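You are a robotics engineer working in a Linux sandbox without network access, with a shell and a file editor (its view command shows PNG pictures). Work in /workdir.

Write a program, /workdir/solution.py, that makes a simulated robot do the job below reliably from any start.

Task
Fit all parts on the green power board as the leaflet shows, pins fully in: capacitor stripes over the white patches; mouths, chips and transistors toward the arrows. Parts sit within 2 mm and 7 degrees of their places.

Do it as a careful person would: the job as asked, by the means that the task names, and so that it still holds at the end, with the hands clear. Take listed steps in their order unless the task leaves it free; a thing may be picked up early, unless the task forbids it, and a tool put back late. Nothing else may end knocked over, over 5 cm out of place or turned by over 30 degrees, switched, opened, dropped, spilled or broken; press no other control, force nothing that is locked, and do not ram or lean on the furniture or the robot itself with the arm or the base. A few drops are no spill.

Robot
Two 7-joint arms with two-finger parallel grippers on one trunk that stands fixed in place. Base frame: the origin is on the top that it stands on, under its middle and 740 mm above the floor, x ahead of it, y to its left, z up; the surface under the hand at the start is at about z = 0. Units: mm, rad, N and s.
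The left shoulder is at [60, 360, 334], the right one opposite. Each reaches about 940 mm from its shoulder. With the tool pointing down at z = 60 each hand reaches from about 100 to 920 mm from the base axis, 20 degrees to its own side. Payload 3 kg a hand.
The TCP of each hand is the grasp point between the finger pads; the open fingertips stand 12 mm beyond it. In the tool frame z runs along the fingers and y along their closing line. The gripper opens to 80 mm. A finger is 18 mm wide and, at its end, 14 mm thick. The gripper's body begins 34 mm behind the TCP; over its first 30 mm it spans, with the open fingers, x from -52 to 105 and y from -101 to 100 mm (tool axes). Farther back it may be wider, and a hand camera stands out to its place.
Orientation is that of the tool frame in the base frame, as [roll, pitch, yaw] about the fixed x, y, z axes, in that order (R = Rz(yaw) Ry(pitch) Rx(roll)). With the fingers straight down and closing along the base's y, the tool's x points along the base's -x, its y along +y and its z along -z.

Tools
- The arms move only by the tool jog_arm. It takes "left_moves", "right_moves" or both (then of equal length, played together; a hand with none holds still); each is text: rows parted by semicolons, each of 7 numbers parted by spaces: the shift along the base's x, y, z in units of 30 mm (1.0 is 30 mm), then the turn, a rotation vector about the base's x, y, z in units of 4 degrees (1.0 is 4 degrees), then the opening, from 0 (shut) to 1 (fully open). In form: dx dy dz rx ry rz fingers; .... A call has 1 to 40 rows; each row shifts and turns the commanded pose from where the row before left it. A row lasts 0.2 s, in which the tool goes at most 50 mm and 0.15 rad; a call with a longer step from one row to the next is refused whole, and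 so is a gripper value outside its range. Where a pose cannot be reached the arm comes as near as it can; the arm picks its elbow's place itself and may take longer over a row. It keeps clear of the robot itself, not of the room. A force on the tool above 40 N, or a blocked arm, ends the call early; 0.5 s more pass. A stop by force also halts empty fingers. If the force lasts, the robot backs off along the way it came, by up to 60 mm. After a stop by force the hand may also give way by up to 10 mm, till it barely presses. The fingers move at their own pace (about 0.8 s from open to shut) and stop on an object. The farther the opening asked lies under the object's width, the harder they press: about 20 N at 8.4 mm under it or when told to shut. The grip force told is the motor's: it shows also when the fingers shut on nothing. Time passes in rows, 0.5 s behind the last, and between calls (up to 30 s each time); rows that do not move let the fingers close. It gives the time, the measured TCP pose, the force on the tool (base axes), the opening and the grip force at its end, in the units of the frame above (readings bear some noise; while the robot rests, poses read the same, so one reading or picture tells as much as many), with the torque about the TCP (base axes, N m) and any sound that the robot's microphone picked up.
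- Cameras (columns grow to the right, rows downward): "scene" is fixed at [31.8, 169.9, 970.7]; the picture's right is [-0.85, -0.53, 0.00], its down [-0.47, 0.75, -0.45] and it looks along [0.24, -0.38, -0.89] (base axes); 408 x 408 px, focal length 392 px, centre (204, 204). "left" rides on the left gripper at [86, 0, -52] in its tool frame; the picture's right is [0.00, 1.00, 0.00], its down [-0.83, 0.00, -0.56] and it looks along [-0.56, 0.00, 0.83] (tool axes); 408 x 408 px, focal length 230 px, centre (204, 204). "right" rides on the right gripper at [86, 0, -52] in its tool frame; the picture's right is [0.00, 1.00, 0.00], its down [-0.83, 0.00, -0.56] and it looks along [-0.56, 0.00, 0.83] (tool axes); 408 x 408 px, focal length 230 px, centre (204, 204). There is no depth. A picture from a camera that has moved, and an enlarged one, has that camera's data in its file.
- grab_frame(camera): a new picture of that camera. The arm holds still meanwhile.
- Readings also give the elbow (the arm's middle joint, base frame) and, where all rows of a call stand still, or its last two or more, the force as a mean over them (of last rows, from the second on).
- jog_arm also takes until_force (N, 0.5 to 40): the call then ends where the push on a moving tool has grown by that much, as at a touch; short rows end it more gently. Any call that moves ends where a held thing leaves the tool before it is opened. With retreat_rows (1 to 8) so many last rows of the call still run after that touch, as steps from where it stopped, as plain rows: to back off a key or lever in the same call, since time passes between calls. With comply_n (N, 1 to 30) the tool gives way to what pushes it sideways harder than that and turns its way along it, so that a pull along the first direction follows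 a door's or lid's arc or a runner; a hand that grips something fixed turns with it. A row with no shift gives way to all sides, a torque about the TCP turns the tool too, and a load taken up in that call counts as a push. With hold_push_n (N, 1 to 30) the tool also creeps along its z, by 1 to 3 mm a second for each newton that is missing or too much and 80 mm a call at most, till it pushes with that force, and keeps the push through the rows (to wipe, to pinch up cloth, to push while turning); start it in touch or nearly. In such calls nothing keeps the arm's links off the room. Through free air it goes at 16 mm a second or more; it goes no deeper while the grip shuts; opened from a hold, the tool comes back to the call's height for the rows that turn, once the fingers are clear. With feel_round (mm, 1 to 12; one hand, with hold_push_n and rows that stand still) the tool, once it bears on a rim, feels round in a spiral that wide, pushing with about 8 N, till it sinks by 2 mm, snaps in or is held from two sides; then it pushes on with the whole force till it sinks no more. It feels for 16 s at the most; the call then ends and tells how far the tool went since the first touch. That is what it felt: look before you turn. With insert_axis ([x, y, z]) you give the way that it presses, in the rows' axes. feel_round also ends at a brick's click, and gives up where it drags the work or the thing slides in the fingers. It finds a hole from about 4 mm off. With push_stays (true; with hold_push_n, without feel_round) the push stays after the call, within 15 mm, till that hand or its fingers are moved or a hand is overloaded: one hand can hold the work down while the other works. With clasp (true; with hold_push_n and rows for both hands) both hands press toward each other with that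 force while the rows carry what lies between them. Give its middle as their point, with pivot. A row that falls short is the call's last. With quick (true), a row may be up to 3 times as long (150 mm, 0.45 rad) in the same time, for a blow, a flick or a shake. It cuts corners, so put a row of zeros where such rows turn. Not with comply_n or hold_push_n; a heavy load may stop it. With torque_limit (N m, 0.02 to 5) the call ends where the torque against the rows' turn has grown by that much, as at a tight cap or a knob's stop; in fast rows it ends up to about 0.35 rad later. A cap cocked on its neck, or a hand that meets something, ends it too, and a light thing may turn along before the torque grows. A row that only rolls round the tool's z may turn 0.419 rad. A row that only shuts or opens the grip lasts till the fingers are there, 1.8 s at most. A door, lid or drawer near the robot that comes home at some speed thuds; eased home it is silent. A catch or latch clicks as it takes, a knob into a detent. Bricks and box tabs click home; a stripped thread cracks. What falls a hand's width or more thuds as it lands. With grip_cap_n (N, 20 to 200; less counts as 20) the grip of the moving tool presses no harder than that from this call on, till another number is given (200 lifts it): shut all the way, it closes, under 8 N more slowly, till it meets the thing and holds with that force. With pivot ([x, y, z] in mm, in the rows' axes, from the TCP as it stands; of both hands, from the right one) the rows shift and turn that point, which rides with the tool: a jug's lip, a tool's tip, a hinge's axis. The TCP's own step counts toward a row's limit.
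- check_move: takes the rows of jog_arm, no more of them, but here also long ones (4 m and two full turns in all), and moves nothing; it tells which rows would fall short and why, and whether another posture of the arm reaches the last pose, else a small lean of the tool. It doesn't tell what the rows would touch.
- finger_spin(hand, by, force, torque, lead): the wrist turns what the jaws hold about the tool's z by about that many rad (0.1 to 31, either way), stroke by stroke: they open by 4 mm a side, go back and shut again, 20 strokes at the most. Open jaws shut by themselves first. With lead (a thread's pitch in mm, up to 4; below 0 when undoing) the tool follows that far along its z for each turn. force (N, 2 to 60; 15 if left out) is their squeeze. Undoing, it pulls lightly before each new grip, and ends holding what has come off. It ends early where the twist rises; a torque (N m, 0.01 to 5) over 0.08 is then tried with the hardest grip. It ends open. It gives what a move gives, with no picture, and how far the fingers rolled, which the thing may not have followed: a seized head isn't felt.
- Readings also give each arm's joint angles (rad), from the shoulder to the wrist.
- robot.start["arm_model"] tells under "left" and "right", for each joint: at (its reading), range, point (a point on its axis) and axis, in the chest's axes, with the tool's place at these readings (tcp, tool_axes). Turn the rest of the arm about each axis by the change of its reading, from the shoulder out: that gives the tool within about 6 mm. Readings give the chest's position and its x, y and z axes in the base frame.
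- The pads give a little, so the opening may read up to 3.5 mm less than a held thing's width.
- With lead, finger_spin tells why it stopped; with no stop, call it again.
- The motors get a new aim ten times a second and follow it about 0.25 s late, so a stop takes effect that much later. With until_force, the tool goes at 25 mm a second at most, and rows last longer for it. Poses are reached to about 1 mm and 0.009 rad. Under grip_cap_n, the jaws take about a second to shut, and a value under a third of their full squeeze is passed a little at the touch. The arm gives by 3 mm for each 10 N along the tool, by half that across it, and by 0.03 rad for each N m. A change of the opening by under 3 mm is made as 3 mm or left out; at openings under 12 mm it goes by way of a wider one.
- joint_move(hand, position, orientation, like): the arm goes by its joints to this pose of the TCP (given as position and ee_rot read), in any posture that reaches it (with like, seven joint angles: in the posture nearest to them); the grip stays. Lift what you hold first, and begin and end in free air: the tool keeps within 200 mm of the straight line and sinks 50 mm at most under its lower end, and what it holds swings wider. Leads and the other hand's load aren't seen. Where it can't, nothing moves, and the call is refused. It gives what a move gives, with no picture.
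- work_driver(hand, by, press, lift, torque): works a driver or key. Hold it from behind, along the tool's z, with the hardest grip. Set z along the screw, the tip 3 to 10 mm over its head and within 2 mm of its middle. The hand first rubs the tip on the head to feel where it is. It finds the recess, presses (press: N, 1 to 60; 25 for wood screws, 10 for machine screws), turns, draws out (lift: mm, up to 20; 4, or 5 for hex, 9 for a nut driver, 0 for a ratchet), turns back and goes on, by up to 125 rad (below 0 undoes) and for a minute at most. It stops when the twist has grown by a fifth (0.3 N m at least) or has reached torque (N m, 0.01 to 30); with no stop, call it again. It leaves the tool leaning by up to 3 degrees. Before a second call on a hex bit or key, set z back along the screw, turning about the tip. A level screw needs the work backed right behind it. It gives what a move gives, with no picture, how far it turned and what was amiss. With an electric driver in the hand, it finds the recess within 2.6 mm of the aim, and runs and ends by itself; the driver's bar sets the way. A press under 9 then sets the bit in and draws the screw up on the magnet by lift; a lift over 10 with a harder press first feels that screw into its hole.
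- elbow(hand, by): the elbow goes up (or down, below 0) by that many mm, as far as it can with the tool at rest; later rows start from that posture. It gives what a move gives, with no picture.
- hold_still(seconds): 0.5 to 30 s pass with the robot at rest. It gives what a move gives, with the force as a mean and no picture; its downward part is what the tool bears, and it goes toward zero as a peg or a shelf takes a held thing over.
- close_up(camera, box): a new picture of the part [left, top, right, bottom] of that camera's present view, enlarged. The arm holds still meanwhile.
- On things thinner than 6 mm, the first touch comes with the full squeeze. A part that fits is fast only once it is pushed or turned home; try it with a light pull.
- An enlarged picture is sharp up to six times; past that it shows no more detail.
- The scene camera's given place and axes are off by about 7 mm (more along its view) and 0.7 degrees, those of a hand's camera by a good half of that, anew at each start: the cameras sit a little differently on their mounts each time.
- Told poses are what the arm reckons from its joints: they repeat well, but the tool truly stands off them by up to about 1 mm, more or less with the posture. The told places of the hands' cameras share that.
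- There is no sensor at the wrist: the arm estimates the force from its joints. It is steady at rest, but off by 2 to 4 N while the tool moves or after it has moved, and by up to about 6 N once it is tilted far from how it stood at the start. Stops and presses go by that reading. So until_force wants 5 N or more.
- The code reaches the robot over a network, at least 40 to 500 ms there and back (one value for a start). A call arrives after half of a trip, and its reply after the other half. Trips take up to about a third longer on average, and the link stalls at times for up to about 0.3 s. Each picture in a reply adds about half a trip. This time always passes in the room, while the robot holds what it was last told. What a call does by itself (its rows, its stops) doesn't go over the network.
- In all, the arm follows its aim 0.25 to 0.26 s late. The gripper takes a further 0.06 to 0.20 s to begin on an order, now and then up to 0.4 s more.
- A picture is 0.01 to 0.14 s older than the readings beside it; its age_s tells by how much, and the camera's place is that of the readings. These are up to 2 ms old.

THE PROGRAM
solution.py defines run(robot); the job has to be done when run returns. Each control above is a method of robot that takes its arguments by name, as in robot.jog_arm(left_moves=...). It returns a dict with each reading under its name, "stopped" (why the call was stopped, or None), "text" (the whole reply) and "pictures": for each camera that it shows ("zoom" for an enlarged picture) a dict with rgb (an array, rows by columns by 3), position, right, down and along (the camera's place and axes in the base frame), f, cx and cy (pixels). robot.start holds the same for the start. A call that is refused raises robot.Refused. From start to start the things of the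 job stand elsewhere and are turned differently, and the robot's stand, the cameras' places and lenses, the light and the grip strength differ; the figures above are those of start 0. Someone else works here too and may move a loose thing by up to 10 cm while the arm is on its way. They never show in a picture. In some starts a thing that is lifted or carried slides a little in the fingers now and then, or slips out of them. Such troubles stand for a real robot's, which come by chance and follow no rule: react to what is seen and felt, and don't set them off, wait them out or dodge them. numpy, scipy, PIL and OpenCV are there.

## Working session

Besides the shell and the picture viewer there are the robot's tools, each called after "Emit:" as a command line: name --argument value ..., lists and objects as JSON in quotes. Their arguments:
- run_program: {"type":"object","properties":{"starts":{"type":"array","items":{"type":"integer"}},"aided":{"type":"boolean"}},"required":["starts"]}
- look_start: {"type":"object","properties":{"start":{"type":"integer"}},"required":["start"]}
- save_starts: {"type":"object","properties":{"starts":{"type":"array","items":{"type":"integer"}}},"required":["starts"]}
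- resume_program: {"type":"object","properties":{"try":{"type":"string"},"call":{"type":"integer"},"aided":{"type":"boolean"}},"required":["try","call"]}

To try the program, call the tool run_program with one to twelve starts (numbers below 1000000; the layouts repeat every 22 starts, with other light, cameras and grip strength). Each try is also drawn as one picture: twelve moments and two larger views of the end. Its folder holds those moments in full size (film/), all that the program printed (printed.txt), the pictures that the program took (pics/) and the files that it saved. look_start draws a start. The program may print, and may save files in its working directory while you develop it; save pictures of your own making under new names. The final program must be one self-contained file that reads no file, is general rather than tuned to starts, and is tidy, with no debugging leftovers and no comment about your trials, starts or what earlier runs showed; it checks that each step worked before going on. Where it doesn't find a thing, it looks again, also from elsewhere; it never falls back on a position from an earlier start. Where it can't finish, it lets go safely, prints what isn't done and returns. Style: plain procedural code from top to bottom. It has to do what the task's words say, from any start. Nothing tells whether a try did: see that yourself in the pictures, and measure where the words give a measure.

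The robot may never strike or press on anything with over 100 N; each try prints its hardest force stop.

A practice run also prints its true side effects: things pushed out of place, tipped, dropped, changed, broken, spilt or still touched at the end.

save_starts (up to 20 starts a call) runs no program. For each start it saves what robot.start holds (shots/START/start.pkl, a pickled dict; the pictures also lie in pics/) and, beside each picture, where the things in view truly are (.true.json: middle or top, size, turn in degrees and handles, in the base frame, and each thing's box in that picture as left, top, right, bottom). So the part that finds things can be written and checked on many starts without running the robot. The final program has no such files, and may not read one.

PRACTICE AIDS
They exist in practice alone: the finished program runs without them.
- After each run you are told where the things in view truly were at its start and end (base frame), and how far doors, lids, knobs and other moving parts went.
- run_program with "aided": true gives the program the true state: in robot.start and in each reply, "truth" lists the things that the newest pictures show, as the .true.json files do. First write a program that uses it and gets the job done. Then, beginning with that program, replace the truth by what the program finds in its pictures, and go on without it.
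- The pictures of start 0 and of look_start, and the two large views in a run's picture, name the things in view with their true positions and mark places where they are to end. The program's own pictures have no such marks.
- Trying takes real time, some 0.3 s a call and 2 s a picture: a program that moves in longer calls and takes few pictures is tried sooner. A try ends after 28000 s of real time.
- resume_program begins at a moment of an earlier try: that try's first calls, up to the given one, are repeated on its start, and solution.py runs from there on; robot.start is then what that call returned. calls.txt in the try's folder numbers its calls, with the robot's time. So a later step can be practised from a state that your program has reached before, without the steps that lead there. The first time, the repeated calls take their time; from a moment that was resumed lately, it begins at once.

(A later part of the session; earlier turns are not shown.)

```bash
cd /workdir; for s in 4 5 10 13 14 16 18 20; do echo "## $s"; grep "^.* L \|RESULT\|STOP\|=====\|choose_grip" runs/022_start$s/log.txt | cut -c1-110 | awk '{ if ($0 ~ / L /) {sub(/^.* L /,""); printf "%s | ", $0} else {print ""; print $0} }' | cut -c1-700; done | grep -v '^$'
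```

```text
## 4
  45  122  ===== <fuse ho 265 -494 16 t0 s1 c0.00 e0.00 p0.00>
  47  127  choose_grip -> {r topple w0+78 c7.3 -0.0 33.2 19.6 sl9 cl180}   
  50  137  choose_grip -> {r topple w0+78 c7.3 -0.1 -33.2 19.9 sl8 cl0}   
78/79.8 g0 F[-2 -2  6] t0 d1 | 78/79.5 g0 F[-2 -2 14] t0 d1 | 78/79.2 g0 F[-5 -3 18] t0 d1 | 78/79.0 g0 F[-6 -3 19] t3 d1 | 
  62  156   STOP jog_arm topple stopped in row 1 (right hand): the force on the tool passed its limit at 40 N 
75/75.0 g0 F[0 0 4] t0 d1 | 80/80.0 g0 F[ 0 -1  2] t0 d1 | 
  69  166  choose_grip -> {r topple w0+78 c7.3 -0.0 33.2 19.7 sl8 cl-0}   
  72  176  choose_grip -> {r topple w0+78 c7.2 0.1 -33.1 20.3 sl8 cl180}   
78/80.0 g0 F[1 0 7] t0 d1 | 78/79.2 g0 F[-2 -1 16] t0 d1 | 78/79.0 g0 F[-4 -1 19] t1 d1 | 78/79.0 g0 F[-5 -1 20] t5 d2 | 
  84  195   STOP jog_arm topple stopped in row 1 (right hand): the force on the tool passed its limit at 40 N 
75/75.0 g0 F[ 1 -1  2] t0 d1 | 80/80.0 g0 F[1 0 1] t0 d1 | 
  91  209  choose_grip -> None   
  93  213  choose_grip -> None   
  93  213  RESULT fuse holder STUCK
  93  213  ===== <relay 446 174 19 t0 s1 c0.00 e0.00 p0.00>
  97  224  choose_grip -> None   
  99  227  choose_grip -> None   
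 101  231  choose_grip -> None   
 103  234  choose_grip -> None   
 103  234  RESULT relay STUCK
## 5
  44  109  ===== <green t 276 -229 18 t0 s1 c0.00 e0.00 p0.00>
  47  117  choose_grip -> {l topple w0+78 c3.1 -0.0 30.5 20.0 sl13 cl-0}   
  52  128  choose_grip -> {l topple w0+78 c3.0 0.1 30.5 20.0 sl13 cl0}   
78/79.9 g0 F[2 0 5] t0 d0 | 78/79.7 g0 F[0 2 9] t0 d0 | 78/79.4 g0 F[-2  5 15] t0 d0 | 78/79.1 g0 F[-4  7 18] t0 d0 | 75/74.3 g0 F[-4  8 17] t0 d1 | 72/70.3 g0 F[-5  6 18] t90 d15 | 69/69.9 g0 F[-8  8 21] t90 d15 | 66/64.4 g0 F[-7  5 20] t90 d15 | 63/64.3 g0 F[-8  5 20] t90 d15 | 60/58.7 g0 F[-6  6 20] t90 d15 | 57/58.2 g0 F[-9  8 21] t90 d15 | 54/52.8 g0 F[-7  5 20] t90 d15 | 51/52.4 g0 F[-9  7 22] t90 d15 | 48/47.0 g0 F[-5  5 20] t90 d15 | 48/47.0 g0 F[-5  5 20] t90 d15 | 52/51.7 g0 F[-2 -2  2] t90 d15 | 
  90  156  RESULT green terminal tries 1 free
  90  156  ===== <small c 405 -323 21 t0 s1 c0.00 e0.00 p0.00>
  92  160  RESULT small capacitor tries 0 unseen
  92  160  ===== <ring ch 284 -339 22 t0 s1 c0.00 e0.00 p0.00>
  94  165  choose_grip -> {l topple w0+78 c3.8 -0.7 29.5 25.5 sl13 cl-1}   
  98  180  choose_grip -> {l topple w0+78 c4.1 -0.7 30.0 26.5 sl14 cl-1}   
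78/78.0 g0 F[ 3 -2  3] t0 d2 | 78/78.0 g0 F[1 0 9] t0 d2 | 78/78.0 g0 F[-1  2 14] t0 d2 | 78/78.0 g0 F[-2  3 17] t0 d2 | 75/74.8 g0 F[-2  1 17] t0 d2 | 72/71.7 g0 F[-5  5 20] t2 d1 | 69/68.9 g0 F[-5  4 21] t9 d3 | 66/65.9 g0 F[-3  3 21] t16 d4 | 63/62.9 g0 F[-4  4 22] t22 d7 | 60/59.4 g0 F[-4  4 23] t30 d10 | 57/55.9 g0 F[-4  3 22] t39 d12 | 54/55.4 g0 F[-5  1 21] t97 d22 | 51/49.4 g0 F[-1 -1 19] t97 d20 | 48/49.1 g0 F[-2 -2 21] t97 d20 | 45/43.7 g0 F[-2 -5 21] t97 d19 | 45/43.7 g0 F[-2 -6 21] t97 d19 | 49/48.6 g0 F[ 1 -2  5] t97 d25 | 
 138  210  RESULT ring choke tries 1 unseen
## 10
  45  105  ===== <relay 381 -60 19 t0 s1 c0.00 e0.00 p0.00>
  48  112  choose_grip -> {l topple w0+78 c2.7 -0.1 -30.5 22.5 sl11 cl180}   
  52  122  choose_grip -> {l topple w0+78 c3.0 -0.2 -30.5 21.7 sl13 cl-180}   
78/79.9 g0 F[0 0 2] t1 d1 | 78/79.9 g0 F[-1  3  8] t0 d1 | 78/79.9 g0 F[-2  2 15] t0 d1 | 78/79.9 g0 F[-2  2 18] t0 d1 | 75/75.5 g2 F[-4  4 18] t1 d1 | 72/72.8 g4 F[-4  4 19] t9 d3 | 69/70.0 g5 F[-6  1 21] t16 d4 | 66/66.6 g4 F[-4  3 21] t24 d6 | 63/62.9 g2 F[-4  4 20] t35 d10 | 60/59.8 g0 F[-4  3 21] t45 d11 | 57/56.8 g0 F[-6  1 20] t90 d20 | 54/53.7 g0 F[-7  2 20] t90 d20 | 51/50.7 g0 F[-5  3 19] t90 d20 | 51/50.7 g0 F[-5  4 19] t90 d20 | 56/55.4 g0 F[ 0 -2  1] t90 d20 | 
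  88  155  RESULT relay tries 1 free
  88  155  ===== <orange  396 -502 18 t0 s1 c0.00 e0.00 p0.00>
  91  163  choose_grip -> {r topple w0+78 c3.1 -0.0 -30.0 22.5 sl8 cl0}   
  94  175  choose_grip -> {r topple w0+78 c3.1 0.1 -30.2 21.8 sl10 cl-0}   
78/79.6 g0 F[ 3 -2  8] t0 d1 | 78/78.9 g0 F[ 6 -2 19] t0 d1 | 78/78.9 g0 F[ 5 -2 19] t0 d1 | 78/78.9 g0 F[ 5 -2 19] t0 d1 | 75/75.8 g2 F[ 3  2 24] t0 d1 | 72/74.5 g9 F[ 3  0 11] t0 d1 | 69/68.7 g0 F[ 2  3 13] t0 d3 | 66/64.9 g0 F[ 1  3 19] t0 d3 | 63/62.6 g0 F[ 3  5 19] t0 d3 | 60/58.5 g0 F[ 3  3 19] t0 d3 | 57/58.1 g0 F[ 5  5 21] t0 d3 | 54/53.0 g0 F[ 3  2 18] t0 d3 | 51/49.0 g0 F[ 2  2 18] t0 d3 | 51/49.0 g0 F[ 4  2 19] t0 d3 | 54/53.4 g0 F[3 1 3] t0 d3 | 
 130  208  choose_grip -> {r topple w0+78 c3.1 0.0 30.4 20.7 sl12 cl0}   
 134  215  choose_grip -> {r topple w0+78 c3.1 0.1 30.4 20.9 sl11 cl0}   
78/77.9 g0 F[0 1 3] t0 d0 | 78/77.2 g0 F[-3  2  9] t0 d0 | 78/76.5 g0 F[-7  3 17] t0 d0 | 78/76.5 g0 F[-7  3 16] t0 d0 | 75/75.8 g0 F[-10   3  21] t0 d0 | 72/72.8 g3 F[-10   1  17] t1 d0 | 
 150  229   STOP jog_arm topple stopped in row 1 (right hand): the force on the tool passed its limit at 40 N 
69/68.7 g0 F[0 3 1] t0 d0 | 74/73.8 g0 F[ 0  1 -2] t0 d0 | 
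 156  234  choose_grip -> {r topple w0+78 c3.2 0.0 30.4 20.4 sl12 cl-180}   
 161  245  choose_grip -> {r topple w0+78 c3.0 -0.1 30.3 21.1 sl11 cl180}   
78/77.5 g0 F[0 0 2] t0 d1 | 78/77.2 g0 F[-1  3 11] t0 d1 | 78/76.8 g0 F[-4  5 17] t0 d1 | 78/76.5 g0 F[-6  6 19] t0 d1 | 75/76.2 g0 F[-9  4 21] t0 d1 | 72/73.8 g6 F[-10   1  24] t1 d1 | 
 177  259   STOP jog_arm topple stopped in row 1 (right hand): the force on the tool passed its limit at 40 N 
69/68.7 g0 F[1 1 1] t0 d1 | 74/73.8 g0 F[ 1  2 -2] t0 d1 | 
 183  265  choose_grip -> {r topple w0+78 c3.2 28.8 0.2 21.5 sl11 cl90}   
 186  271  choose_grip -> {r topple w0+78 c3.2 28.8 0.1 21.5 sl10 cl90}   
78/77.2 g0 F[-1  2  3] t0 d0 | 78/76.8 g0 F[-3  4 10] t0 d0 | 78/76.5 g0 F[-5  6 17] t0 d0 | 78/76.5 g0 F[-4  6 17] t0 d0 | 75/76.2 g0 F[-7  9 21] t0 d0 | 72/72.8 g3 F[-4  7 24] t2 d4 | 69/68.3 g0 F[-3  4 17] t0 d4 | 66/64.3 g0 F[-3  4 18] t1 d5 | 63/63.6 g0 F[-1  8 22] t0 d5 | 60/57.8 g0 F[-4  6 20] t0 d5 | 57/57.5 g0 F[-3  9 22] t0 d5 | 54/52.4 g0 F[-3  9 20] t0 d5 | 51/52.0 g0 F[-3 11 21] t0 d5 | 48/46.2 g0 F[ 0  7 20] t0 d5 | 45/45.6 g0 F[-2 10 21] t0 d5 | 45/45.6 g0 F[-2 11 22] t0 d5 | 51/49.3 g0 F[0 7 9] t0 d5 | 
 224  302  RESULT orange terminal STUCK
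## 13
  44  105  ===== <green t 266 170 18 t0 s1 c0.00 e0.00 p0.00>
  47  111  choose_grip -> {r topple w0+78 c3.0 -0.1 30.5 20.0 sl13 cl180}   
  50  118  choose_grip -> {r topple w0+78 c3.0 0.1 30.5 20.2 sl13 cl-180}   
78/79.5 g0 F[-1 -2  3] t1 d0 | 78/79.2 g0 F[-2 -4  9] t1 d0 | 78/78.9 g0 F[-3 -4 14] t1 d0 | 78/78.6 g0 F[-4 -6 16] t1 d0 | 75/74.5 g0 F[-4 -7 18] t2 d0 | 72/73.1 g6 F[-7 -8 18] t4 d1 | 69/67.9 g0 F[-6 -8 21] t1 d0 | 66/64.1 g0 F[-4 -9 21] t4 d1 | 63/63.8 g0 F[ -7 -10  23] t4 d1 | 60/58.0 g0 F[-4 -8 20] t5 d1 | 57/57.4 g0 F[ -6 -10  23] t5 d1 | 54/51.9 g0 F[-3 -7 19] t4 d1 | 51/51.3 g0 F[-6 -9 22] t5 d1 | 48/46.4 g0 F[-5 -8 20] t4 d1 | 48/46.4 g0 F[-5 -8 20] t4 d1 | 51/51.0 g0 F[-1 -1  3] t5 d1 | 
  88  145  choose_grip -> {l topple w0+78 c3.9 -0.0 30.5 20.0 sl13 cl-0}   
  93  155  choose_grip -> {l topple w0+78 c3.7 0.4 30.4 20.7 sl13 cl0}   
78/80.0 g0 F[2 0 6] t2 d0 | 78/79.2 g0 F[-2  0 15] t2 d0 | 78/79.2 g0 F[-3  1 18] t2 d0 | 78/79.2 g0 F[-3  1 18] t2 d0 | 75/74.8 g0 F[-6  1 19] t2 d0 | 72/73.7 g6 F[-11  -2  19] t5 d1 | 69/68.4 g0 F[-3  1 24] t1 d0 | 66/64.1 g0 F[-2  0 17] t5 d1 | 63/63.2 g0 F[-7 -2 22] t3 d0 | 60/58.3 g0 F[-5 -4 21] t4 d1 | 57/57.7 g0 F[-10  -4  25] t4 d1 | 54/51.9 g0 F[-5  0 18] t5 d1 | 51/51.3 g0 F[-8 -2 20] t3 d0 | 48/46.7 g0 F[-7 -2 20] t4 d1 | 48/46.7 g0 F[-6 -2 20] t4 d1 | 52/51.0 g0 F[-3 -2  7] t5 d3 | 
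 131  182  choose_grip -> None   
 133  186  choose_grip -> None   
 133  186  RESULT green terminal STUCK
 133  186  ===== <transfo 260 -207 24 t0 s1 c0.00 e0.00 p0.00>
 135  191  choose_grip -> {l topple w0+78 c8.9 -17.7 0.6 26.5 sl15 cl91}   
 139  199  choose_grip -> {l topple w0+78 c8.8 -17.4 0.5 25.7 sl15 cl91}   
78/77.4 g0 F[1 0 3] t0 d1 | 78/76.6 g0 F[-1  3  9] t0 d1 | 78/76.3 g0 F[-2  6 14] t0 d1 | 78/75.7 g0 F[-4  9 19] t0 d1 | 75/75.4 g0 F[-7 10 20] t0 d1 | 72/71.9 g0 F[-6 11 20] t4 d3 | 69/66.1 g0 F[-5 10 19] t1 d11 | 66/65.5 g0 F[-6 12 25] t0 d11 | 63/60.0 g0 F[-6 10 21] t1 d11 | 60/59.7 g0 F[-7 11 22] t0 d11 | 57/55.4 g0 F[-7 10 22] t1 d11 | 54/55.1 g0 F[-9 12 23] t1 d11 | 51/52.2 g5 F[-8  9 22] t1 d11 | 48/51.0 g10 F[-8  8 23] t0 d11 | 45/48.4 g11 F[-9  6 25] t1 d12 | 45/48.1 g9 F[-7  4 22] t1 d12 | 53/53.4 g2 F[-3 -1  7] t1 d12 | 
 180  228  choose_grip -> None   
 182  231  choose_grip -> None   
 184  234  choose_grip -> None   
 184  234  RESULT transformer STUCK
## 14
  46  105  ===== <drum in 318 -426 19 t0 s1 c0.00 e0.00 p0.00>
  48  110  choose_grip -> {r topple w0+78 c4.2 0.0 27.9 22.5 sl12 cl0}   
  52  124  choose_grip -> {r topple w0+78 c4.2 -27.9 -0.0 22.3 sl12 cl90}   
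78/79.6 g0 F[-2  3  7] t0 d1 | 78/79.2 g0 F[-5  4 12] t0 d1 | 78/78.9 g0 F[-5  7 18] t0 d1 | 78/79.0 g0 F[-6  3 19] t0 d1 | 
  64  135   STOP jog_arm topple stopped in row 1 (right hand): the force on the tool passed its limit at 40 N 
75/75.1 g0 F[-1  1  2] t0 d1 | 80/80.0 g0 F[-1  1  0] t0 d1 | 
  71  143  choose_grip -> None   
  73  146  choose_grip -> {r topple w0+78 c4.2 0.0 -27.9 22.4 sl12 cl-0}   
  77  153  choose_grip -> None   
  80  158  choose_grip -> {r topple w0+78 c4.2 13.9 -24.1 22.5 sl11 cl30}   
  84  164  choose_grip -> {r topple w0+78 c4.3 -24.2 -13.8 22.3 sl12 cl-60}   
78/79.7 g0 F[-2  3  5] t0 d1 | 78/79.2 g0 F[-5  3 13] t0 d1 | 78/78.9 g0 F[-7  3 15] t0 d1 | 78/78.7 g0 F[-9  4 19] t0 d1 | 
  96  176   STOP jog_arm topple stopped in row 1 (right hand): the force on the tool passed its limit at 40 N 
75/75.0 g2 F[-6  2 12] t0 d1 | 80/79.8 g0 F[0 0 0] t0 d1 | 
 100  180  RESULT drum inductor STUCK
 100  180  ===== <transfo 451 -636 24 t0 s1 c0.00 e0.00 p0.00>
 104  183  choose_grip -> None   
 106  188  choose_grip -> None   
 108  191  choose_grip -> None   
 110  195  choose_grip -> None   
 110  195  RESULT transformer STUCK
## 16
  44  104  ===== <fuse ho 257 -155 16 t0 s1 c0.00 e0.00 p0.00>
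  46  108  choose_grip -> None   
  48  112  choose_grip -> None   
  50  115  choose_grip -> None   
  52  118  choose_grip -> None   
  52  118  RESULT fuse holder STUCK
  52  118  ===== <small c 302 320 21 t0 s1 c0.00 e0.00 p0.00>
  54  123  RESULT small capacitor tries 0 unseen
## 18
  44  101  ===== <ring ch 225 144 22 t0 s1 c0.00 e0.00 p0.00>
  47  107  choose_grip -> {r topple w0+78 c5.6 21.8 0.0 24.6 sl11 cl90}   
  53  117  choose_grip -> {r topple w0+78 c6.4 22.4 -0.0 22.4 sl17 cl90}   
  59  126  choose_grip -> {l topple w0+62 c8.2 14.4 -0.0 23.0 sl20 cl-90}   
  64  135  choose_grip -> {l topple w0+62 c8.0 -14.5 0.0 23.9 sl18 cl90}   
62/61.9 g0 F[1 3 3] t0 d0 | 62/61.2 g0 F[-1  3 12] t0 d0 | 62/60.8 g0 F[-2  2 21] t0 d1 | 62/60.8 g0 F[-2  2 21] t0 d1 | 59/58.0 g0 F[-7 -1 21] t1 d1 | 56/53.6 g0 F[-4 -1 19] t0 d1 | 53/52.9 g0 F[-8 -2 23] t0 d1 | 
  82  148   STOP jog_arm topple stopped in row 1 (left hand): the force on the tool passed its limit at 40 N (
50/50.0 g0 F[ 2  1 -1] t0 d1 | 55/55.1 g0 F[3 0 0] t0 d1 | 
  89  154  choose_grip -> None   
  89  154  RESULT ring choke STUCK
## 20
  43  119  ===== <large c 264 329 26 t0 s1 c0.00 e0.00 p0.00>
  46  126  choose_grip -> {r topple w0+78 c5.0 21.2 -0.0 23.7 sl13 cl-90}   
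  50  141  choose_grip -> {r topple w0+78 c5.1 -10.6 18.1 23.6 sl13 cl30}   
78/79.9 g0 F[0 0 4] t0 d1 | 78/79.9 g0 F[-1  0  8] t0 d1 | 78/79.9 g0 F[-2 -2 14] t0 d1 | 78/79.9 g0 F[-2 -3 16] t0 d1 | 75/75.4 g1 F[-3 -5 18] t0 d1 | 72/72.5 g2 F[-2 -8 21] t4 d1 | 69/71.1 g4 F[-4 -6 21] t8 d3 | 66/68.2 g4 F[-4 -7 22] t13 d5 | 63/62.8 g0 F[-2 -5 21] t90 d30 | 60/59.6 g0 F[-4 -7 21] t90 d30 | 57/56.3 g0 F[-5 -8 20] t90 d30 | 54/53.3 g0 F[-4 -8 21] t90 d30 | 51/50.2 g0 F[-3 -8 20] t90 d30 | 48/47.2 g0 F[-4 -9 23] t90 d30 | 45/43.9 g0 F[-5 -9 22] t90 d30 | 45/43.9 g0 F[-5 -9 22] t90 d30 | 49/48.8 g0 F[-1  0  3] t90 d30 | 
  92  188  RESULT large capacitor tries 1 free
```

```bash
cd /workdir; cat src/p8_act.py
```

```text
# ---------------------------------------------------------------- taking a part up

def set_fingers(hand, opening):
    S["opening"][hand] = min(opening, 80)
    command("jog_arm", **{hand + "_moves": row(np.zeros(6), S["opening"][hand])})


def holds(hand, grip):
    """Whether the shut fingers stand about as wide as the part is."""
    if grip.get("rough"):
        return gap(hand) > 5
    return max(grip["width"] - 3.6, 0.7) < gap(hand) < max(grip["width"] + 3, 8)


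def let_go(hand, spare):
    S["held"][hand] = None
    set_fingers(hand, max(gap(hand) + 2 + spare, 13))


def mark_covered(kind, pose):
    footprint = np.zeros(MAP_SIZE, np.float32)
    draw_part(footprint, kind, shift(0, 0, 5) @ pose)
    S["clutter"][(footprint > 0) & (S["furniture"] == 0)] = TALLEST
    map_heights()


def remember(kind, pose, first=True):
    """Notes a loose part, as the first or last of its kind to be looked at, and as a thing in the way."""
    rank = 0 if first else sum(not fit["rival"] and quality(fit) > 1 for fit in S["seen"])
    S["seen"].insert(rank, dict(kind=kind, pose=pose, score=500, colours=1, edges=1, rival=False))
    mark_covered(kind, pose)


def look_again(hand, fits, far):
    """The part's fit to a picture from far and a new one by the hand over it, or None if it is gone."""
    kind = fits[0]["kind"]
    views = [dict(far, slack=np.eye(3)), photograph(hand, middle_of(fits[0]), 36)]
    fit = best_twin(max((refine(kind, fit["pose"], views) for fit in fits), key=merit), views, 5)
    grounded = set_down(kind, fit["pose"], views[1]["camera"][:3, 3])
    if abs(grounded[2, 3] - fit["pose"][2, 3]) < 5:
        fit = refine(kind, grounded, views, (2, 1.2, 0.7), fit["wobble"], (4, 4, 0.15, 0.3, 0.3, 0.3))
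    near = judge(kind, fit["pose"], views[1:])
    return fit if near["edges"] + 0.25 * near["colours"] > 0.27 else None


def close_in(fits, view, seating, failed):
    """Brings a hand over a part and looks again from there; gives the grip, or None, and the part's pose."""
    kind, pose, ready, looks = fits[0]["kind"], fits[0]["pose"], None, 0
    for _ in range(9):
        grip = choose_grip(kind, pose, seating, failed, ready)
        if grip is None:
            break
        hand, T = grip["hand"], back(pose @ grip["pose"], STANDOFF)
        near = hand == ready and (apart(tool(hand), T)[1] < 35 or looks > 2)
        work_with(hand)
        if not travel(hand, T):
            failed.append((hand, pose @ grip["pose"]))
            continue
        set_fingers(hand, grip["opening"])
        if near:
            return grip, pose
        fits = [look_again(hand, fits, view)]
        if fits[0] is None:
            if setbacks(pose) > 1:
                failed.append((hand, pose @ grip["pose"]))
            break
        pose, ready, looks = fits[0]["pose"], hand, looks + 1
    return None, pose


def setbacks(pose):
    """Counts one more try that came to nothing at this pose, and gives their number."""
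    S["setbacks"].append(pose)
    return sum(apart(pose, other)[0] < 8 for other in S["setbacks"])


def take_hold(grip, kind, pose):
    """Moves in from the standoff and shuts the fingers; tells whether they hold the part."""
    hand, T = grip["hand"], pose @ grip["pose"]
    follow(hand, [T], step=5, until_force=12)
    if apart(tool(hand), T)[0] < 2.5:
        set_fingers(hand, 0)
        if holds(hand, grip):
            S["held"][hand] = kind
            return True
        set_fingers(hand, grip["opening"])
    follow(hand, [back(T, STANDOFF)], step=15)
    return False


def lean_on(hand, T, opening):
    """One small step of a hand that bears on something; tells whether it ran without a stop."""
    reply = command("jog_arm", **{hand + "_moves": row(difference(S["aim"][hand], T), opening)})
    S["aim"][hand], S["opening"][hand] = tool(hand) if reply["stopped"] else T, opening
    return not reply["stopped"]


def topple(grip):
    """Stands one finger on the foam and closes the other, so that the part between them tips out."""
    hand, path, depth = grip["hand"], grip["path"], 1
    if follow(hand, [back(path[0][0], 3)], step=6, until_force=12):
        idle = S["reading"][hand + "_wrist_force"][2]
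        for T, opening in path[:1] * 3 + path + path[-1:]:
            if not lean_on(hand, shift(0, 0, -depth) @ T, opening):
                break
            depth = min(depth + np.clip((PRESS + idle - S["reading"][hand + "_wrist_force"][2]) / 4, -3, 3), 12)
        lean_on(hand, shift(0, 0, depth) @ S["aim"][hand], min(gap(hand) + 5, 80))
    follow(hand, [shift(0, 0, STANDOFF) @ S["aim"][hand]], step=12)


def slide(grip, pose):
    """Presses lightly on a part with the shut fingers and draws it out of a tight spot; gives its new pose."""
    hand, T = grip["hand"], pose @ grip["pose"]
    follow(hand, [back(T, 6)], step=10, until_force=15)
    follow(hand, [shift(0, 0, -3) @ T], step=1, until_force=9)
    start = tool(hand)
    follow(hand, [shift(*grip["way"]) @ S["aim"][hand]], step=4, until_force=20)
    pose = shift(*(tool(hand) - start)[:2, 3], 0) @ pose
    follow(hand, [shift(0, 0, 8) @ S["aim"][hand], lifted(S["aim"][hand])], step=12)
    return pose


def fetch(fits, view, seating, failed):
    """Takes up a part and gives the grip; or else tries to make it easier to take up, and gives None."""
    kind = fits[0]["kind"]
    grip, pose = close_in(fits, view, seating, failed)
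    if grip is None:
        remember(kind, pose, first=False)
        if seating and setbacks(pose) > 2:
            make_room(carry(pose, MODELS[kind]["middle"]))
            failed.clear()
        return None
    hand, T = grip["hand"], pose @ grip["pose"]
    if grip["use"] == "topple":
        topple(grip)
    elif grip["use"] == "slide":
        pose = slide(grip, pose)
    elif take_hold(grip, kind, pose):
        follow(hand, [shift(0, 0, 6) @ T, lifted(T)], step=12)
        if S["held"][hand]:
            return grip
        S.pop("lost at")
    failed.append((hand, T))
    remember(kind, pose)
    return None


def make_room(spot):
    """Moves the nearest other loose part away from a spot."""
    near = [fit for fit in S["seen"] if lies_near(fit, spot, 110) and not lies_near(fit, spot, 12) and not fit["rival"]]
    for candidate in sorted(near, key=lambda fit: np.linalg.norm(middle_of(fit) - spot))[:3]:
        found = examine(candidate)
        grip = found and fetch(*found, [], [])
        if grip:
            put_down(grip, candidate["kind"], [])
            return


def put_down(grip, kind, seating):
    """Leaves the held part on free ground or, if there is no way to any, on what is under it."""
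    hand, bumps = grip["hand"], 0
    work_with(hand)
    for wish in (seating, seating, [], []):
        T, pose = S["held"][hand] and rest_spot(hand, kind, grip, wish) or (None, None)
        if T is not None and travel(hand, shift(0, 0, STANDOFF) @ T):
            if follow(hand, [shift(0, 0, 14) @ T], step=12, until_force=12):
                follow(hand, [shift(0, 0, 0.3) @ T], step=2, until_force=7)
            if tool(hand)[2, 3] < T[2, 3] + 7 or bumps:
                break
            bumps += 1
            follow(hand, [shift(0, 0, STANDOFF) @ T], step=15)
        if T is not None:
            mark_covered(kind, pose)
    else:
        follow(hand, [placed(S["aim"][hand], [*S["aim"][hand][:2, 3], 15])], step=4, until_force=7)
    if S["held"][hand]:
        pose = tool(hand) @ inverse(grip["pose"])
        let_go(hand, SPARE)
        remember(kind, pose)
    follow(hand, [back(S["aim"][hand], STANDOFF)], step=15)


# ---------------------------------------------------------------- the part in the hand

def held_view(holder, camera, kind, grip):
    """A picture of the held part by either hand's camera, in the frame of the tool that holds it."""
    view = photograph(camera, carry(tool(holder) @ inverse(grip["pose"]), MODELS[kind]["middle"]), 33)
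    T = inverse(tool(holder))
    return dict(view, camera=T @ view["camera"], blinds=[(T @ B, pack) for B, pack in view["blinds"]],
                slack=T[:3, :3] * (camera != holder), up=T[:3, 2])


def measure_held(kind, grip, views):
    """The grip as the pictures show it, or None if they don't show the part in the fingers."""
    guess, trust = inverse(grip["pose"]), (3, 1, 3, 0.1, 0.3, 0.3)
    fit = refine(kind, guess, views, trust=trust)
    if fit["edges"] < 0.45:
        slips = [shift(x, 0, z + 6) @ turn("y", degrees) @ shift(0, 0, -6) @ guess
                 for x, z in ((0, 0), (5, 0), (-5, 0), (0, 5), (0, -5)) for degrees in (0, -20, 20, -40, 40)]
        slips = sorted((refine(kind, T, views, (3, 2), trust=trust) for T in slips), key=lambda f: -f["score"])
        fit = max(fit, refine(kind, slips[0]["pose"], views, trust=trust), key=lambda f: f["score"])
    fit = best_twin(fit, views, 10, (0,), trust=trust)
    return dict(grip, pose=inverse(fit["pose"])) if convincing(fit) else None


def meet(holder, grip, other_pose):
    """Brings the held part to where the other hand can get to this pose on it, and that hand near."""
    other = OTHER[holder]
    station = meeting({holder: grip["pose"], other: other_pose}) if S["held"][holder] else None
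    if station is None:
        return False
    if apart(S["aim"][holder], station @ grip["pose"])[1] > 20 or apart(S["aim"][holder], station @ grip["pose"])[0] > 30:
        work_with(holder)
    return travel(holder, station @ grip["pose"]) and S["held"][holder] and travel(other, back(station @ other_pose, APPROACH))


def hand_over(grip, kind, seating):
    """Passes the part to the other hand. Gives the grip of whichever hand had it last."""
    giver, taker = grip["hand"], OTHER[grip["hand"]]
    taking = best_taking(grip, seating)
    for _ in range(4):
        if taking is None or not meet(giver, grip, taking["pose"]):
            break
        S["opening"][taker] = taking["width"] + SPARE
        follow(taker, [back(S["aim"][taker], STANDOFF - APPROACH)], step=20)
        measured = measure_held(kind, grip, [held_view(giver, camera, kind, grip) for camera in HANDS])
        if measured:
            grip, pose = measured, tool(giver) @ inverse(measured["pose"])
            taking = best_taking(grip, seating, inverse(pose) @ tool(taker))
            if taking and apart(tool(taker), pose @ taking["pose"])[1] < 30:
                S["opening"][taker] = taking["width"] + SPARE
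                follow(taker, [back(pose @ taking["pose"], 25)], step=12)
                if take_hold(dict(taking, opening=taking["width"] + SPARE), kind, pose):
                    let_go(giver, SPARE - 2)
                    follow(giver, [back(S["aim"][giver], 30), back(S["aim"][giver], APPROACH)], step=20)
                    return taking
        follow(taker, [back(S["aim"][taker], APPROACH - STANDOFF)], step=20)
        if not measured:
            break
    return grip


def inspect(grip, kind):
    """Shows the held part to the other hand's camera from two sides; gives the true grip, or None."""
    holder, viewer = grip["hand"], OTHER[grip["hand"]]
    foot = inverse(grip["pose"])[2, 3]
    poses = [shift(0, 0, foot + 12) @ turn("x", 180) @ turn("z", side) @ turn("y", -100) @ DOWN @ shift(0, 0, -45)
             for side in range(0, 360, 15)]
    near = inverse(tool(holder)) @ tool(viewer)
    for V in [min(poses, key=lambda V: apart(V, near)[1])] * int(np.linalg.norm(near[:3, 3]) < 200) + poses[6::12] + poses[::12]:
        if meet(holder, grip, grip["pose"] @ V):
            break
    else:
        return None
    S["opening"][viewer] = 60
    follow(viewer, [back(S["aim"][viewer], -APPROACH)], step=30)
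    views = [held_view(holder, camera, kind, grip) for camera in (holder, viewer)]
    ends = S["arms"][holder]["range"][6]
    roll = -150 if joints(holder)[6] > ends.mean() else 150
    follow(holder, [S["aim"][holder] @ turn("z", roll * k) for k in (0.5, 1)])
    views.append(held_view(holder, viewer, kind, grip))
    follow(viewer, [back(S["aim"][viewer], APPROACH)], step=30)
    measured = S["held"][holder] and measure_held(kind, grip, views)
    return dict(measured, seen=own_fit(kind, measured, views[0]), gap=gap(holder)) if measured else None


def own_fit(kind, grip, view):
    """The part's pose in the hand as that hand's camera alone has it."""
    return refine(kind, inverse(grip["pose"]), [view], (2, 1.2, 0.7), trust=(0.5, 0.5, 0.5, 0.02, 0.02, 0.02))


# ---------------------------------------------------------------- setting a part into its place

def sight_place(hand, number, grip):
    """The place's pose as this arm reckons it here, from the rings round its holes."""
    board = S["board of"][hand]
    place = board @ place_pose(number)
    hover = shift(0, 0, HOVER) @ place @ grip["pose"]
    aside = (place[:3, 3] - (hover @ S["mount"][hand])[:3, 3]) * [1, 1, 0]
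    free = [n for n in range(len(PLACES)) if n not in S["fitted"]]
    expected = carry(board, holes(free))
    expected = expected[np.linalg.norm(expected - place[:3, 3], axis=1) < 45]
    for share in (0.9, 0.6, 0.3, 0):
        T = shift(*aside * share + [0, 0, 12]) @ hover
        row = project(dict(S["lens"][hand], camera=T @ S["mount"][hand]), place[:3, 3])[1]
        if (row > 35 and hand_is_clear(hand, T, 6) or share == 0) and effort(hand, [T]) is not None and travel(hand, T):
            rings = find_rings(photograph(hand, place[:3, 3], 42), place[:3, 3], 50)
            i, j = pair_up(expected, rings, 3.5, 0.7)
            if len(i):
                return shift(*(rings[j] - expected[i]).mean(0)) @ place
    return place


def settle(hand, T):
    """Moves to a pose and takes out what the joints' play leaves over."""
    follow(hand, [T], step=12)
    for _ in range(2):
        error = (T[:3, 3] - tool(hand)[:3, 3]) * [1, 1, 0]
        if np.linalg.norm(error) > 0.25:
            follow(hand, [shift(*0.8 * error) @ S["aim"][hand]])


def peck(hand, seat):
    """Lowers the part till it touches, at spot after spot, until its pins go in; tells whether they did."""
    offsets = [(0, 0), *arc(0.9, step=60, end=300), *arc(1.7, start=15, step=30)]
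    for x, y in offsets:
        T = shift(x, y, 0) @ seat
        follow(hand, [placed(T, [*S["aim"][hand][:2, 3], T[2, 3] + PIN_LENGTH + 2])])
        settle(hand, shift(0, 0, PIN_LENGTH + 2) @ T)
        for force in (6, 9):
            follow(hand, [placed(T, [*S["aim"][hand][:2, 3], T[2, 3] - 2.5])], step=1, until_force=force)
            height = tool(hand)[2, 3] - seat[2, 3]
            if height < 1 or PIN_LENGTH - 1.5 < height < PIN_LENGTH + 0.5:
                break
        if height < 2 or not S["held"][hand]:
            return height < 2
    return False


def has_slipped(grip, kind, distance, degrees):
    """Whether the hand's own camera shows the part otherwise than when it was measured."""
    hand = grip["hand"]
    if not S["held"][hand] or abs(gap(hand) - grip["gap"]) > 1:
        return True
    now = own_fit(kind, grip, held_view(hand, hand, kind, grip))
    moved, turned = apart(grip["seen"]["pose"], now["pose"])
    return moved > distance or turned > degrees or now["edges"] < 0.5 * grip["seen"]["edges"]


def set_in(grip, kind, number):
    """Takes the held part to its place and lowers it in; tells whether it went in."""
    hand = grip["hand"]
    work_with(hand)
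    seat = sight_place(hand, number, grip) @ grip["pose"]
    if not S["held"][hand] or not travel(hand, shift(0, 0, HOVER) @ seat) or has_slipped(grip, kind, 0.8, 2.5):
        return False
    done = follow(hand, [shift(0, 0, 14) @ seat], step=8, until_force=12) and peck(hand, seat) and not has_slipped(grip, kind, 2, 7)
    if done:
        let_go(hand, RELEASE - 1)
    follow(hand, [shift(0, 0, HOVER + 6 + seat[2, 3] - S["aim"][hand][2, 3]) @ S["aim"][hand]], step=12)
    return done


def seatable(grip, number):
    """The measured grip, or the same on the part turned round where that is as good, if it can seat the part."""
    for degrees in (0, 180) if PLACES[number][0] in EITHER_WAY else (0,):
        flip = turn("z", degrees)
        turned = dict(grip, pose=flip @ grip["pose"], seen=dict(grip["seen"], pose=grip["seen"]["pose"] @ flip))
        if seat_effort(grip["hand"], number, turned) is not None:
            return turned
    return None


def deliver(grip, number, seating):
    """Sets a held part into its place and gives the hand that did it; or else puts the part down and gives None."""
    kind = PLACES[number][0]
    if grip["use"] == "hand over":
        grip = hand_over(grip, kind, seating)
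    for _ in range(4 if grip["use"] == "seat" else 0):
        measured = S["held"][grip["hand"]] and inspect(grip, kind)
        if not measured:
            break
        grip = seatable(measured, number)
        if grip is None:
            grip = measured
            break
        if set_in(grip, kind, number):
            return grip["hand"]
    if S["held"][grip["hand"]]:
        put_down(grip, kind, seating)
    return None


# ---------------------------------------------------------------- the job

def sits(number, view):
    """Whether a picture shows the part fully down in its place and the right way round."""
    kind, board = PLACES[number][0], S["board of"][view["hand"]]
    place = board @ place_pose(number)
    others = [(board @ place_pose(n), MODELS[PLACES[n][0]]["pack"]) for n in S["fitted"] if n != number]
    view = dict(view, blinds=view["blinds"] + [(T, pack) for T, pack in others if apart(T, place)[0] < 75])
    fit = refine(kind, place, [view], trust=(0.15, 0.15, 3, 0.03, 0.03, 0.03))
    turned = judge(kind, fit["pose"] @ turn("z", 180), [view])
    moved, tilted = apart(fit["pose"], place)
    return convincing(fit) and moved < 2 and tilted < 6 and turned["score"] < fit["score"] + 10


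def confirm(number, hand=None):
    """Whether a part sits in its place, as the hand over it or a camera from one of several sides shows."""
    middle = carry(S["board"] @ place_pose(number), MODELS[PLACES[number][0]]["middle"])
    if hand and sits(number, photograph(hand, middle, 36)):
        return True
    for stand in ((150, 65), (170, 90), (190, 50)):
        view = look(middle, 36, [stand] + FROM_NEAR)
        if view and sits(number, view):
            return True
    return False


def fit_part(number):
    """Finds a part for this place and fits it, starting over where a step goes wrong."""
    kind, failed, seating = PLACES[number][0], [], seating_grips(number)
    for _ in range(16 if seating else 0):
        found = locate(kind)
        if found is None:
            break
        grip = fetch(*found, seating, failed)
        hand = grip and deliver(grip, number, seating)
        if hand:
            S["fitted"].append(number)
            map_heights()
            if confirm(number, hand):
                return True
            S["fitted"].remove(number)
            S["lost at"] = [(S["board"] @ place_pose(number))[:3, 3]] * 2
            remember(kind, S["board"] @ place_pose(number))
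    return False


def prepare(robot):
    """Finds the board, learns the cameras' mounts and looks over the bench."""
    S.update({"robot": robot, "reading": robot.start, "working": "right", "fitted": [], "seen": [], "setbacks": []})
    S.update(held={hand: None for hand in HANDS}, aim={hand: tool(hand) for hand in HANDS},
             opening={hand: gap(hand) for hand in HANDS})
    read_arm_model()
    read_mounts()
    for hand in HANDS:
        park(hand)
    if not find_board():
        return False
    S["board of"] = {hand: S["board"] for hand in HANDS}
    map_furniture()
    map_heights()
    for hand in HANDS[::-1]:
        calibrate(hand)
    S["board"] = S["board of"]["right"]
    map_furniture()
    map_heights()
    survey(list(SHAPES), SURVEY, FROM_ABOVE)
    return True
```

```bash
cd /workdir; ls runs | tr '\n' ' '; echo; cat src/p0_head.py src/p1_data.py
```

```text
002_start1 004_start21 005_start21 006_start21 007_start21 008_start21 009_start21 010_start21 011_start0 011_start4 012_start0 012_start12 012_start15 012_start7 013_start15 013_start4 014_start4 015_start4 016_start4 017_start4 018_start4 019_start4 020_start4 020_start5 021_start10 021_start13 021_start14 021_start16 021_start18 021_start20 021_start4 021_start5 022_start10 022_start13 022_start14 022_start16 022_start18 022_start20 022_start4 022_start5 
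"""Fits the 19 parts of the power board, in the order of the leaflet.

Each part is found by fitting its 3-D model to pictures of the hand cameras. A part that lies on its
side is taken by its foot and handed to the other hand, which holds it from the top. The held part
is measured with both cameras, set into its holes by touch, and looked at again.

Units are mm and degrees; poses are 4 x 4 matrices. A part's frame has its origin in the middle of
its underside, z up, and its front (stripe, mouths, chips, transistor) toward -y. The board's frame
has x along the rows of holes and y toward the leaflet.
"""
import itertools

import cv2
import numpy as np
from scipy import ndimage
from scipy.optimize import least_squares
from scipy.spatial import ConvexHull
from scipy.spatial.transform import Rotation

HANDS = ("left", "right")
OTHER = {"left": "right", "right": "left"}
S = {}  # the state of this run: the robot, its last reading, and all that has been seen so far


# ---------------------------------------------------------------- poses

def shift(x, y, z):
    T = np.eye(4)
    T[:3, 3] = x, y, z
    return T


def twist(vector, offset=(0, 0, 0)):
    """The pose with this rotation vector (rad) and this offset."""
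    T = shift(*offset)
    T[:3, :3] = cv2.Rodrigues(np.asarray(vector, float))[0]
    return T


def turn(axis, degrees):
    return twist(np.eye(3)["xyz".index(axis)] * np.radians(degrees))


def inverse(T):
    out = np.eye(4)
    out[:3, :3] = T[:3, :3].T
    out[:3, 3] = -T[:3, :3].T @ T[:3, 3]
    return out


def carry(T, points):
    return np.asarray(points, float) @ T[:3, :3].T + T[:3, 3]


def placed(T, point):
    """The pose with the orientation of T and its origin at the point."""
    out = T.copy()
    out[:3, 3] = point
    return out


def unit(v):
    return v / np.maximum(np.linalg.norm(v, axis=-1, keepdims=True), 1e-9)


def difference(A, B):
    """Shift and rotation vector (rad), in base axes, that lead from pose A to pose B."""
    return np.r_[B[:3, 3] - A[:3, 3], Rotation.from_matrix(B[:3, :3] @ A[:3, :3].T).as_rotvec()]


def apart(A, B):
    """Distance and angle between two poses."""
    d = difference(A, B)
    return np.linalg.norm(d[:3]), np.degrees(np.linalg.norm(d[3:]))


def angle(a, b):
    return np.degrees(np.arccos(np.clip(np.dot(a, b), -1, 1)))


DOWN = turn("y", 180)


# ---------------------------------------------------------------- the board, the bench and the hand

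BOARD_TOP = 21.8
FOAM_TOP = 8
TALLEST = 36
PIN_LENGTH = 4.5

# The places of the leaflet, in its order: kind, x, y and turn on the board.
PLACES = [
    ("relay", -97, 0, 0), ("film capacitor", -11, 50, 0), ("film capacitor", 91, 50, 0),
    ("fuse holder", -59, 50, 0),
    ("orange terminal", 115, -48, 90), ("green terminal", -107, 46, -90),
    ("drum inductor", 81, -48, 0), ("drum inductor", 49, -48, 0),
    ("small capacitor", -55, -48, 0), ("small capacitor", -30, -48, 0),
    ("small capacitor", -5, -48, 0), ("small capacitor", 20, -48, 0),
    ("control card", -97, -48, 0), ("transformer", 65, 0, 0), ("ring choke", 40, 50, 0),
    ("large capacitor", -53, 0, 0), ("large capacitor", -15, 0, 0),
    ("heat sink", 24, 0, 90), ("heat sink", 107, 0, -90),
]

PINS = {
    "relay": [(-10, -4), (-10, 4), (10, 0)],
    "film capacitor": [(-11, 0), (11, 0)],
    "fuse holder": [(-11, 0), (11, 0)],
    "orange terminal": [(-4, 0), (4, 0)],
    "green terminal": [(-8, 0), (0, 0), (8, 0)],
    "drum inductor": [(-5, 0), (5, 0)],
    "small capacitor": [(0, -4), (0, 4)],
    "control card": [(-12, 0), (-4, 0), (12, 0)],
    "transformer": [(-12, 14), (0, 14), (12, 14), (-10, -14), (10, -14)],
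    "ring choke": [(-10, -6), (-10, 6), (10, -6), (10, 6)],
    "large capacitor": [(0, -5), (0, 5)],
    "heat sink": [(-12.6, 0), (12.6, 0)],
}

# What stands on the bench, in the board's frame: x from, to, y from, to, height.
FURNITURE = [
    (-140, 140, -75, 75, 25), (-121, 121, -75, 75, BOARD_TOP),  # the board's carrier
    (-490, -331, 213, 460, 130), (346, 506, 213, 460, 130),  # bins
    (585, 700, -560, 560, 2000), (-900, 700, 452, 560, 2000),  # walls
]
LEAFLETS = [(-219, 216), (-900, -608)]  # x from, to; they lean back at 60 degrees from y = 245
MAP_CORNER = np.array([-900, -560])
MAP_SIZE = (1600, 1120)
MAST = (-60, 0, 68)  # x, y and radius, in the base frame

# The hand as boxes in the tool frame; a finger's y counts from its pad.
FINGER = [(-9, 9, 0, 14, -1, 12), (-9.5, 9.5, 0, 18, -8, -1), (-10, 10, 4, 22, -15, -8), (-10.5, 10.5, 9, 25, -34, -15)]
PALM = [(-19, 19, -102, 102, -108, -34), (-53, -19, -17, 17, -81, -42), (72, 109, -14, 14, -84, -47),
        (19, 80, -5, 5, -99, -70), (-45, 45, -95, 45, -160, -108)]
ARM_RADII = np.array([90, 62, 62, 60, 60, 60, 62, 65, 60, 60, 65, 62, 72, 55, 62, 55, 48, 40, 45, 42, 24, 28])
ARM_MARGIN = 8
JOINT_MARGIN = 0.06  # rad
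TUCKED = np.array([0, -1.3, 0, 2.7, 0, 1.74, 0])  # the joint angles of an arm that waits
ROUND = ("drum inductor", "small capacitor", "large capacitor")
EITHER_WAY = ("film capacitor", "fuse holder", "drum inductor", "ring choke")
```

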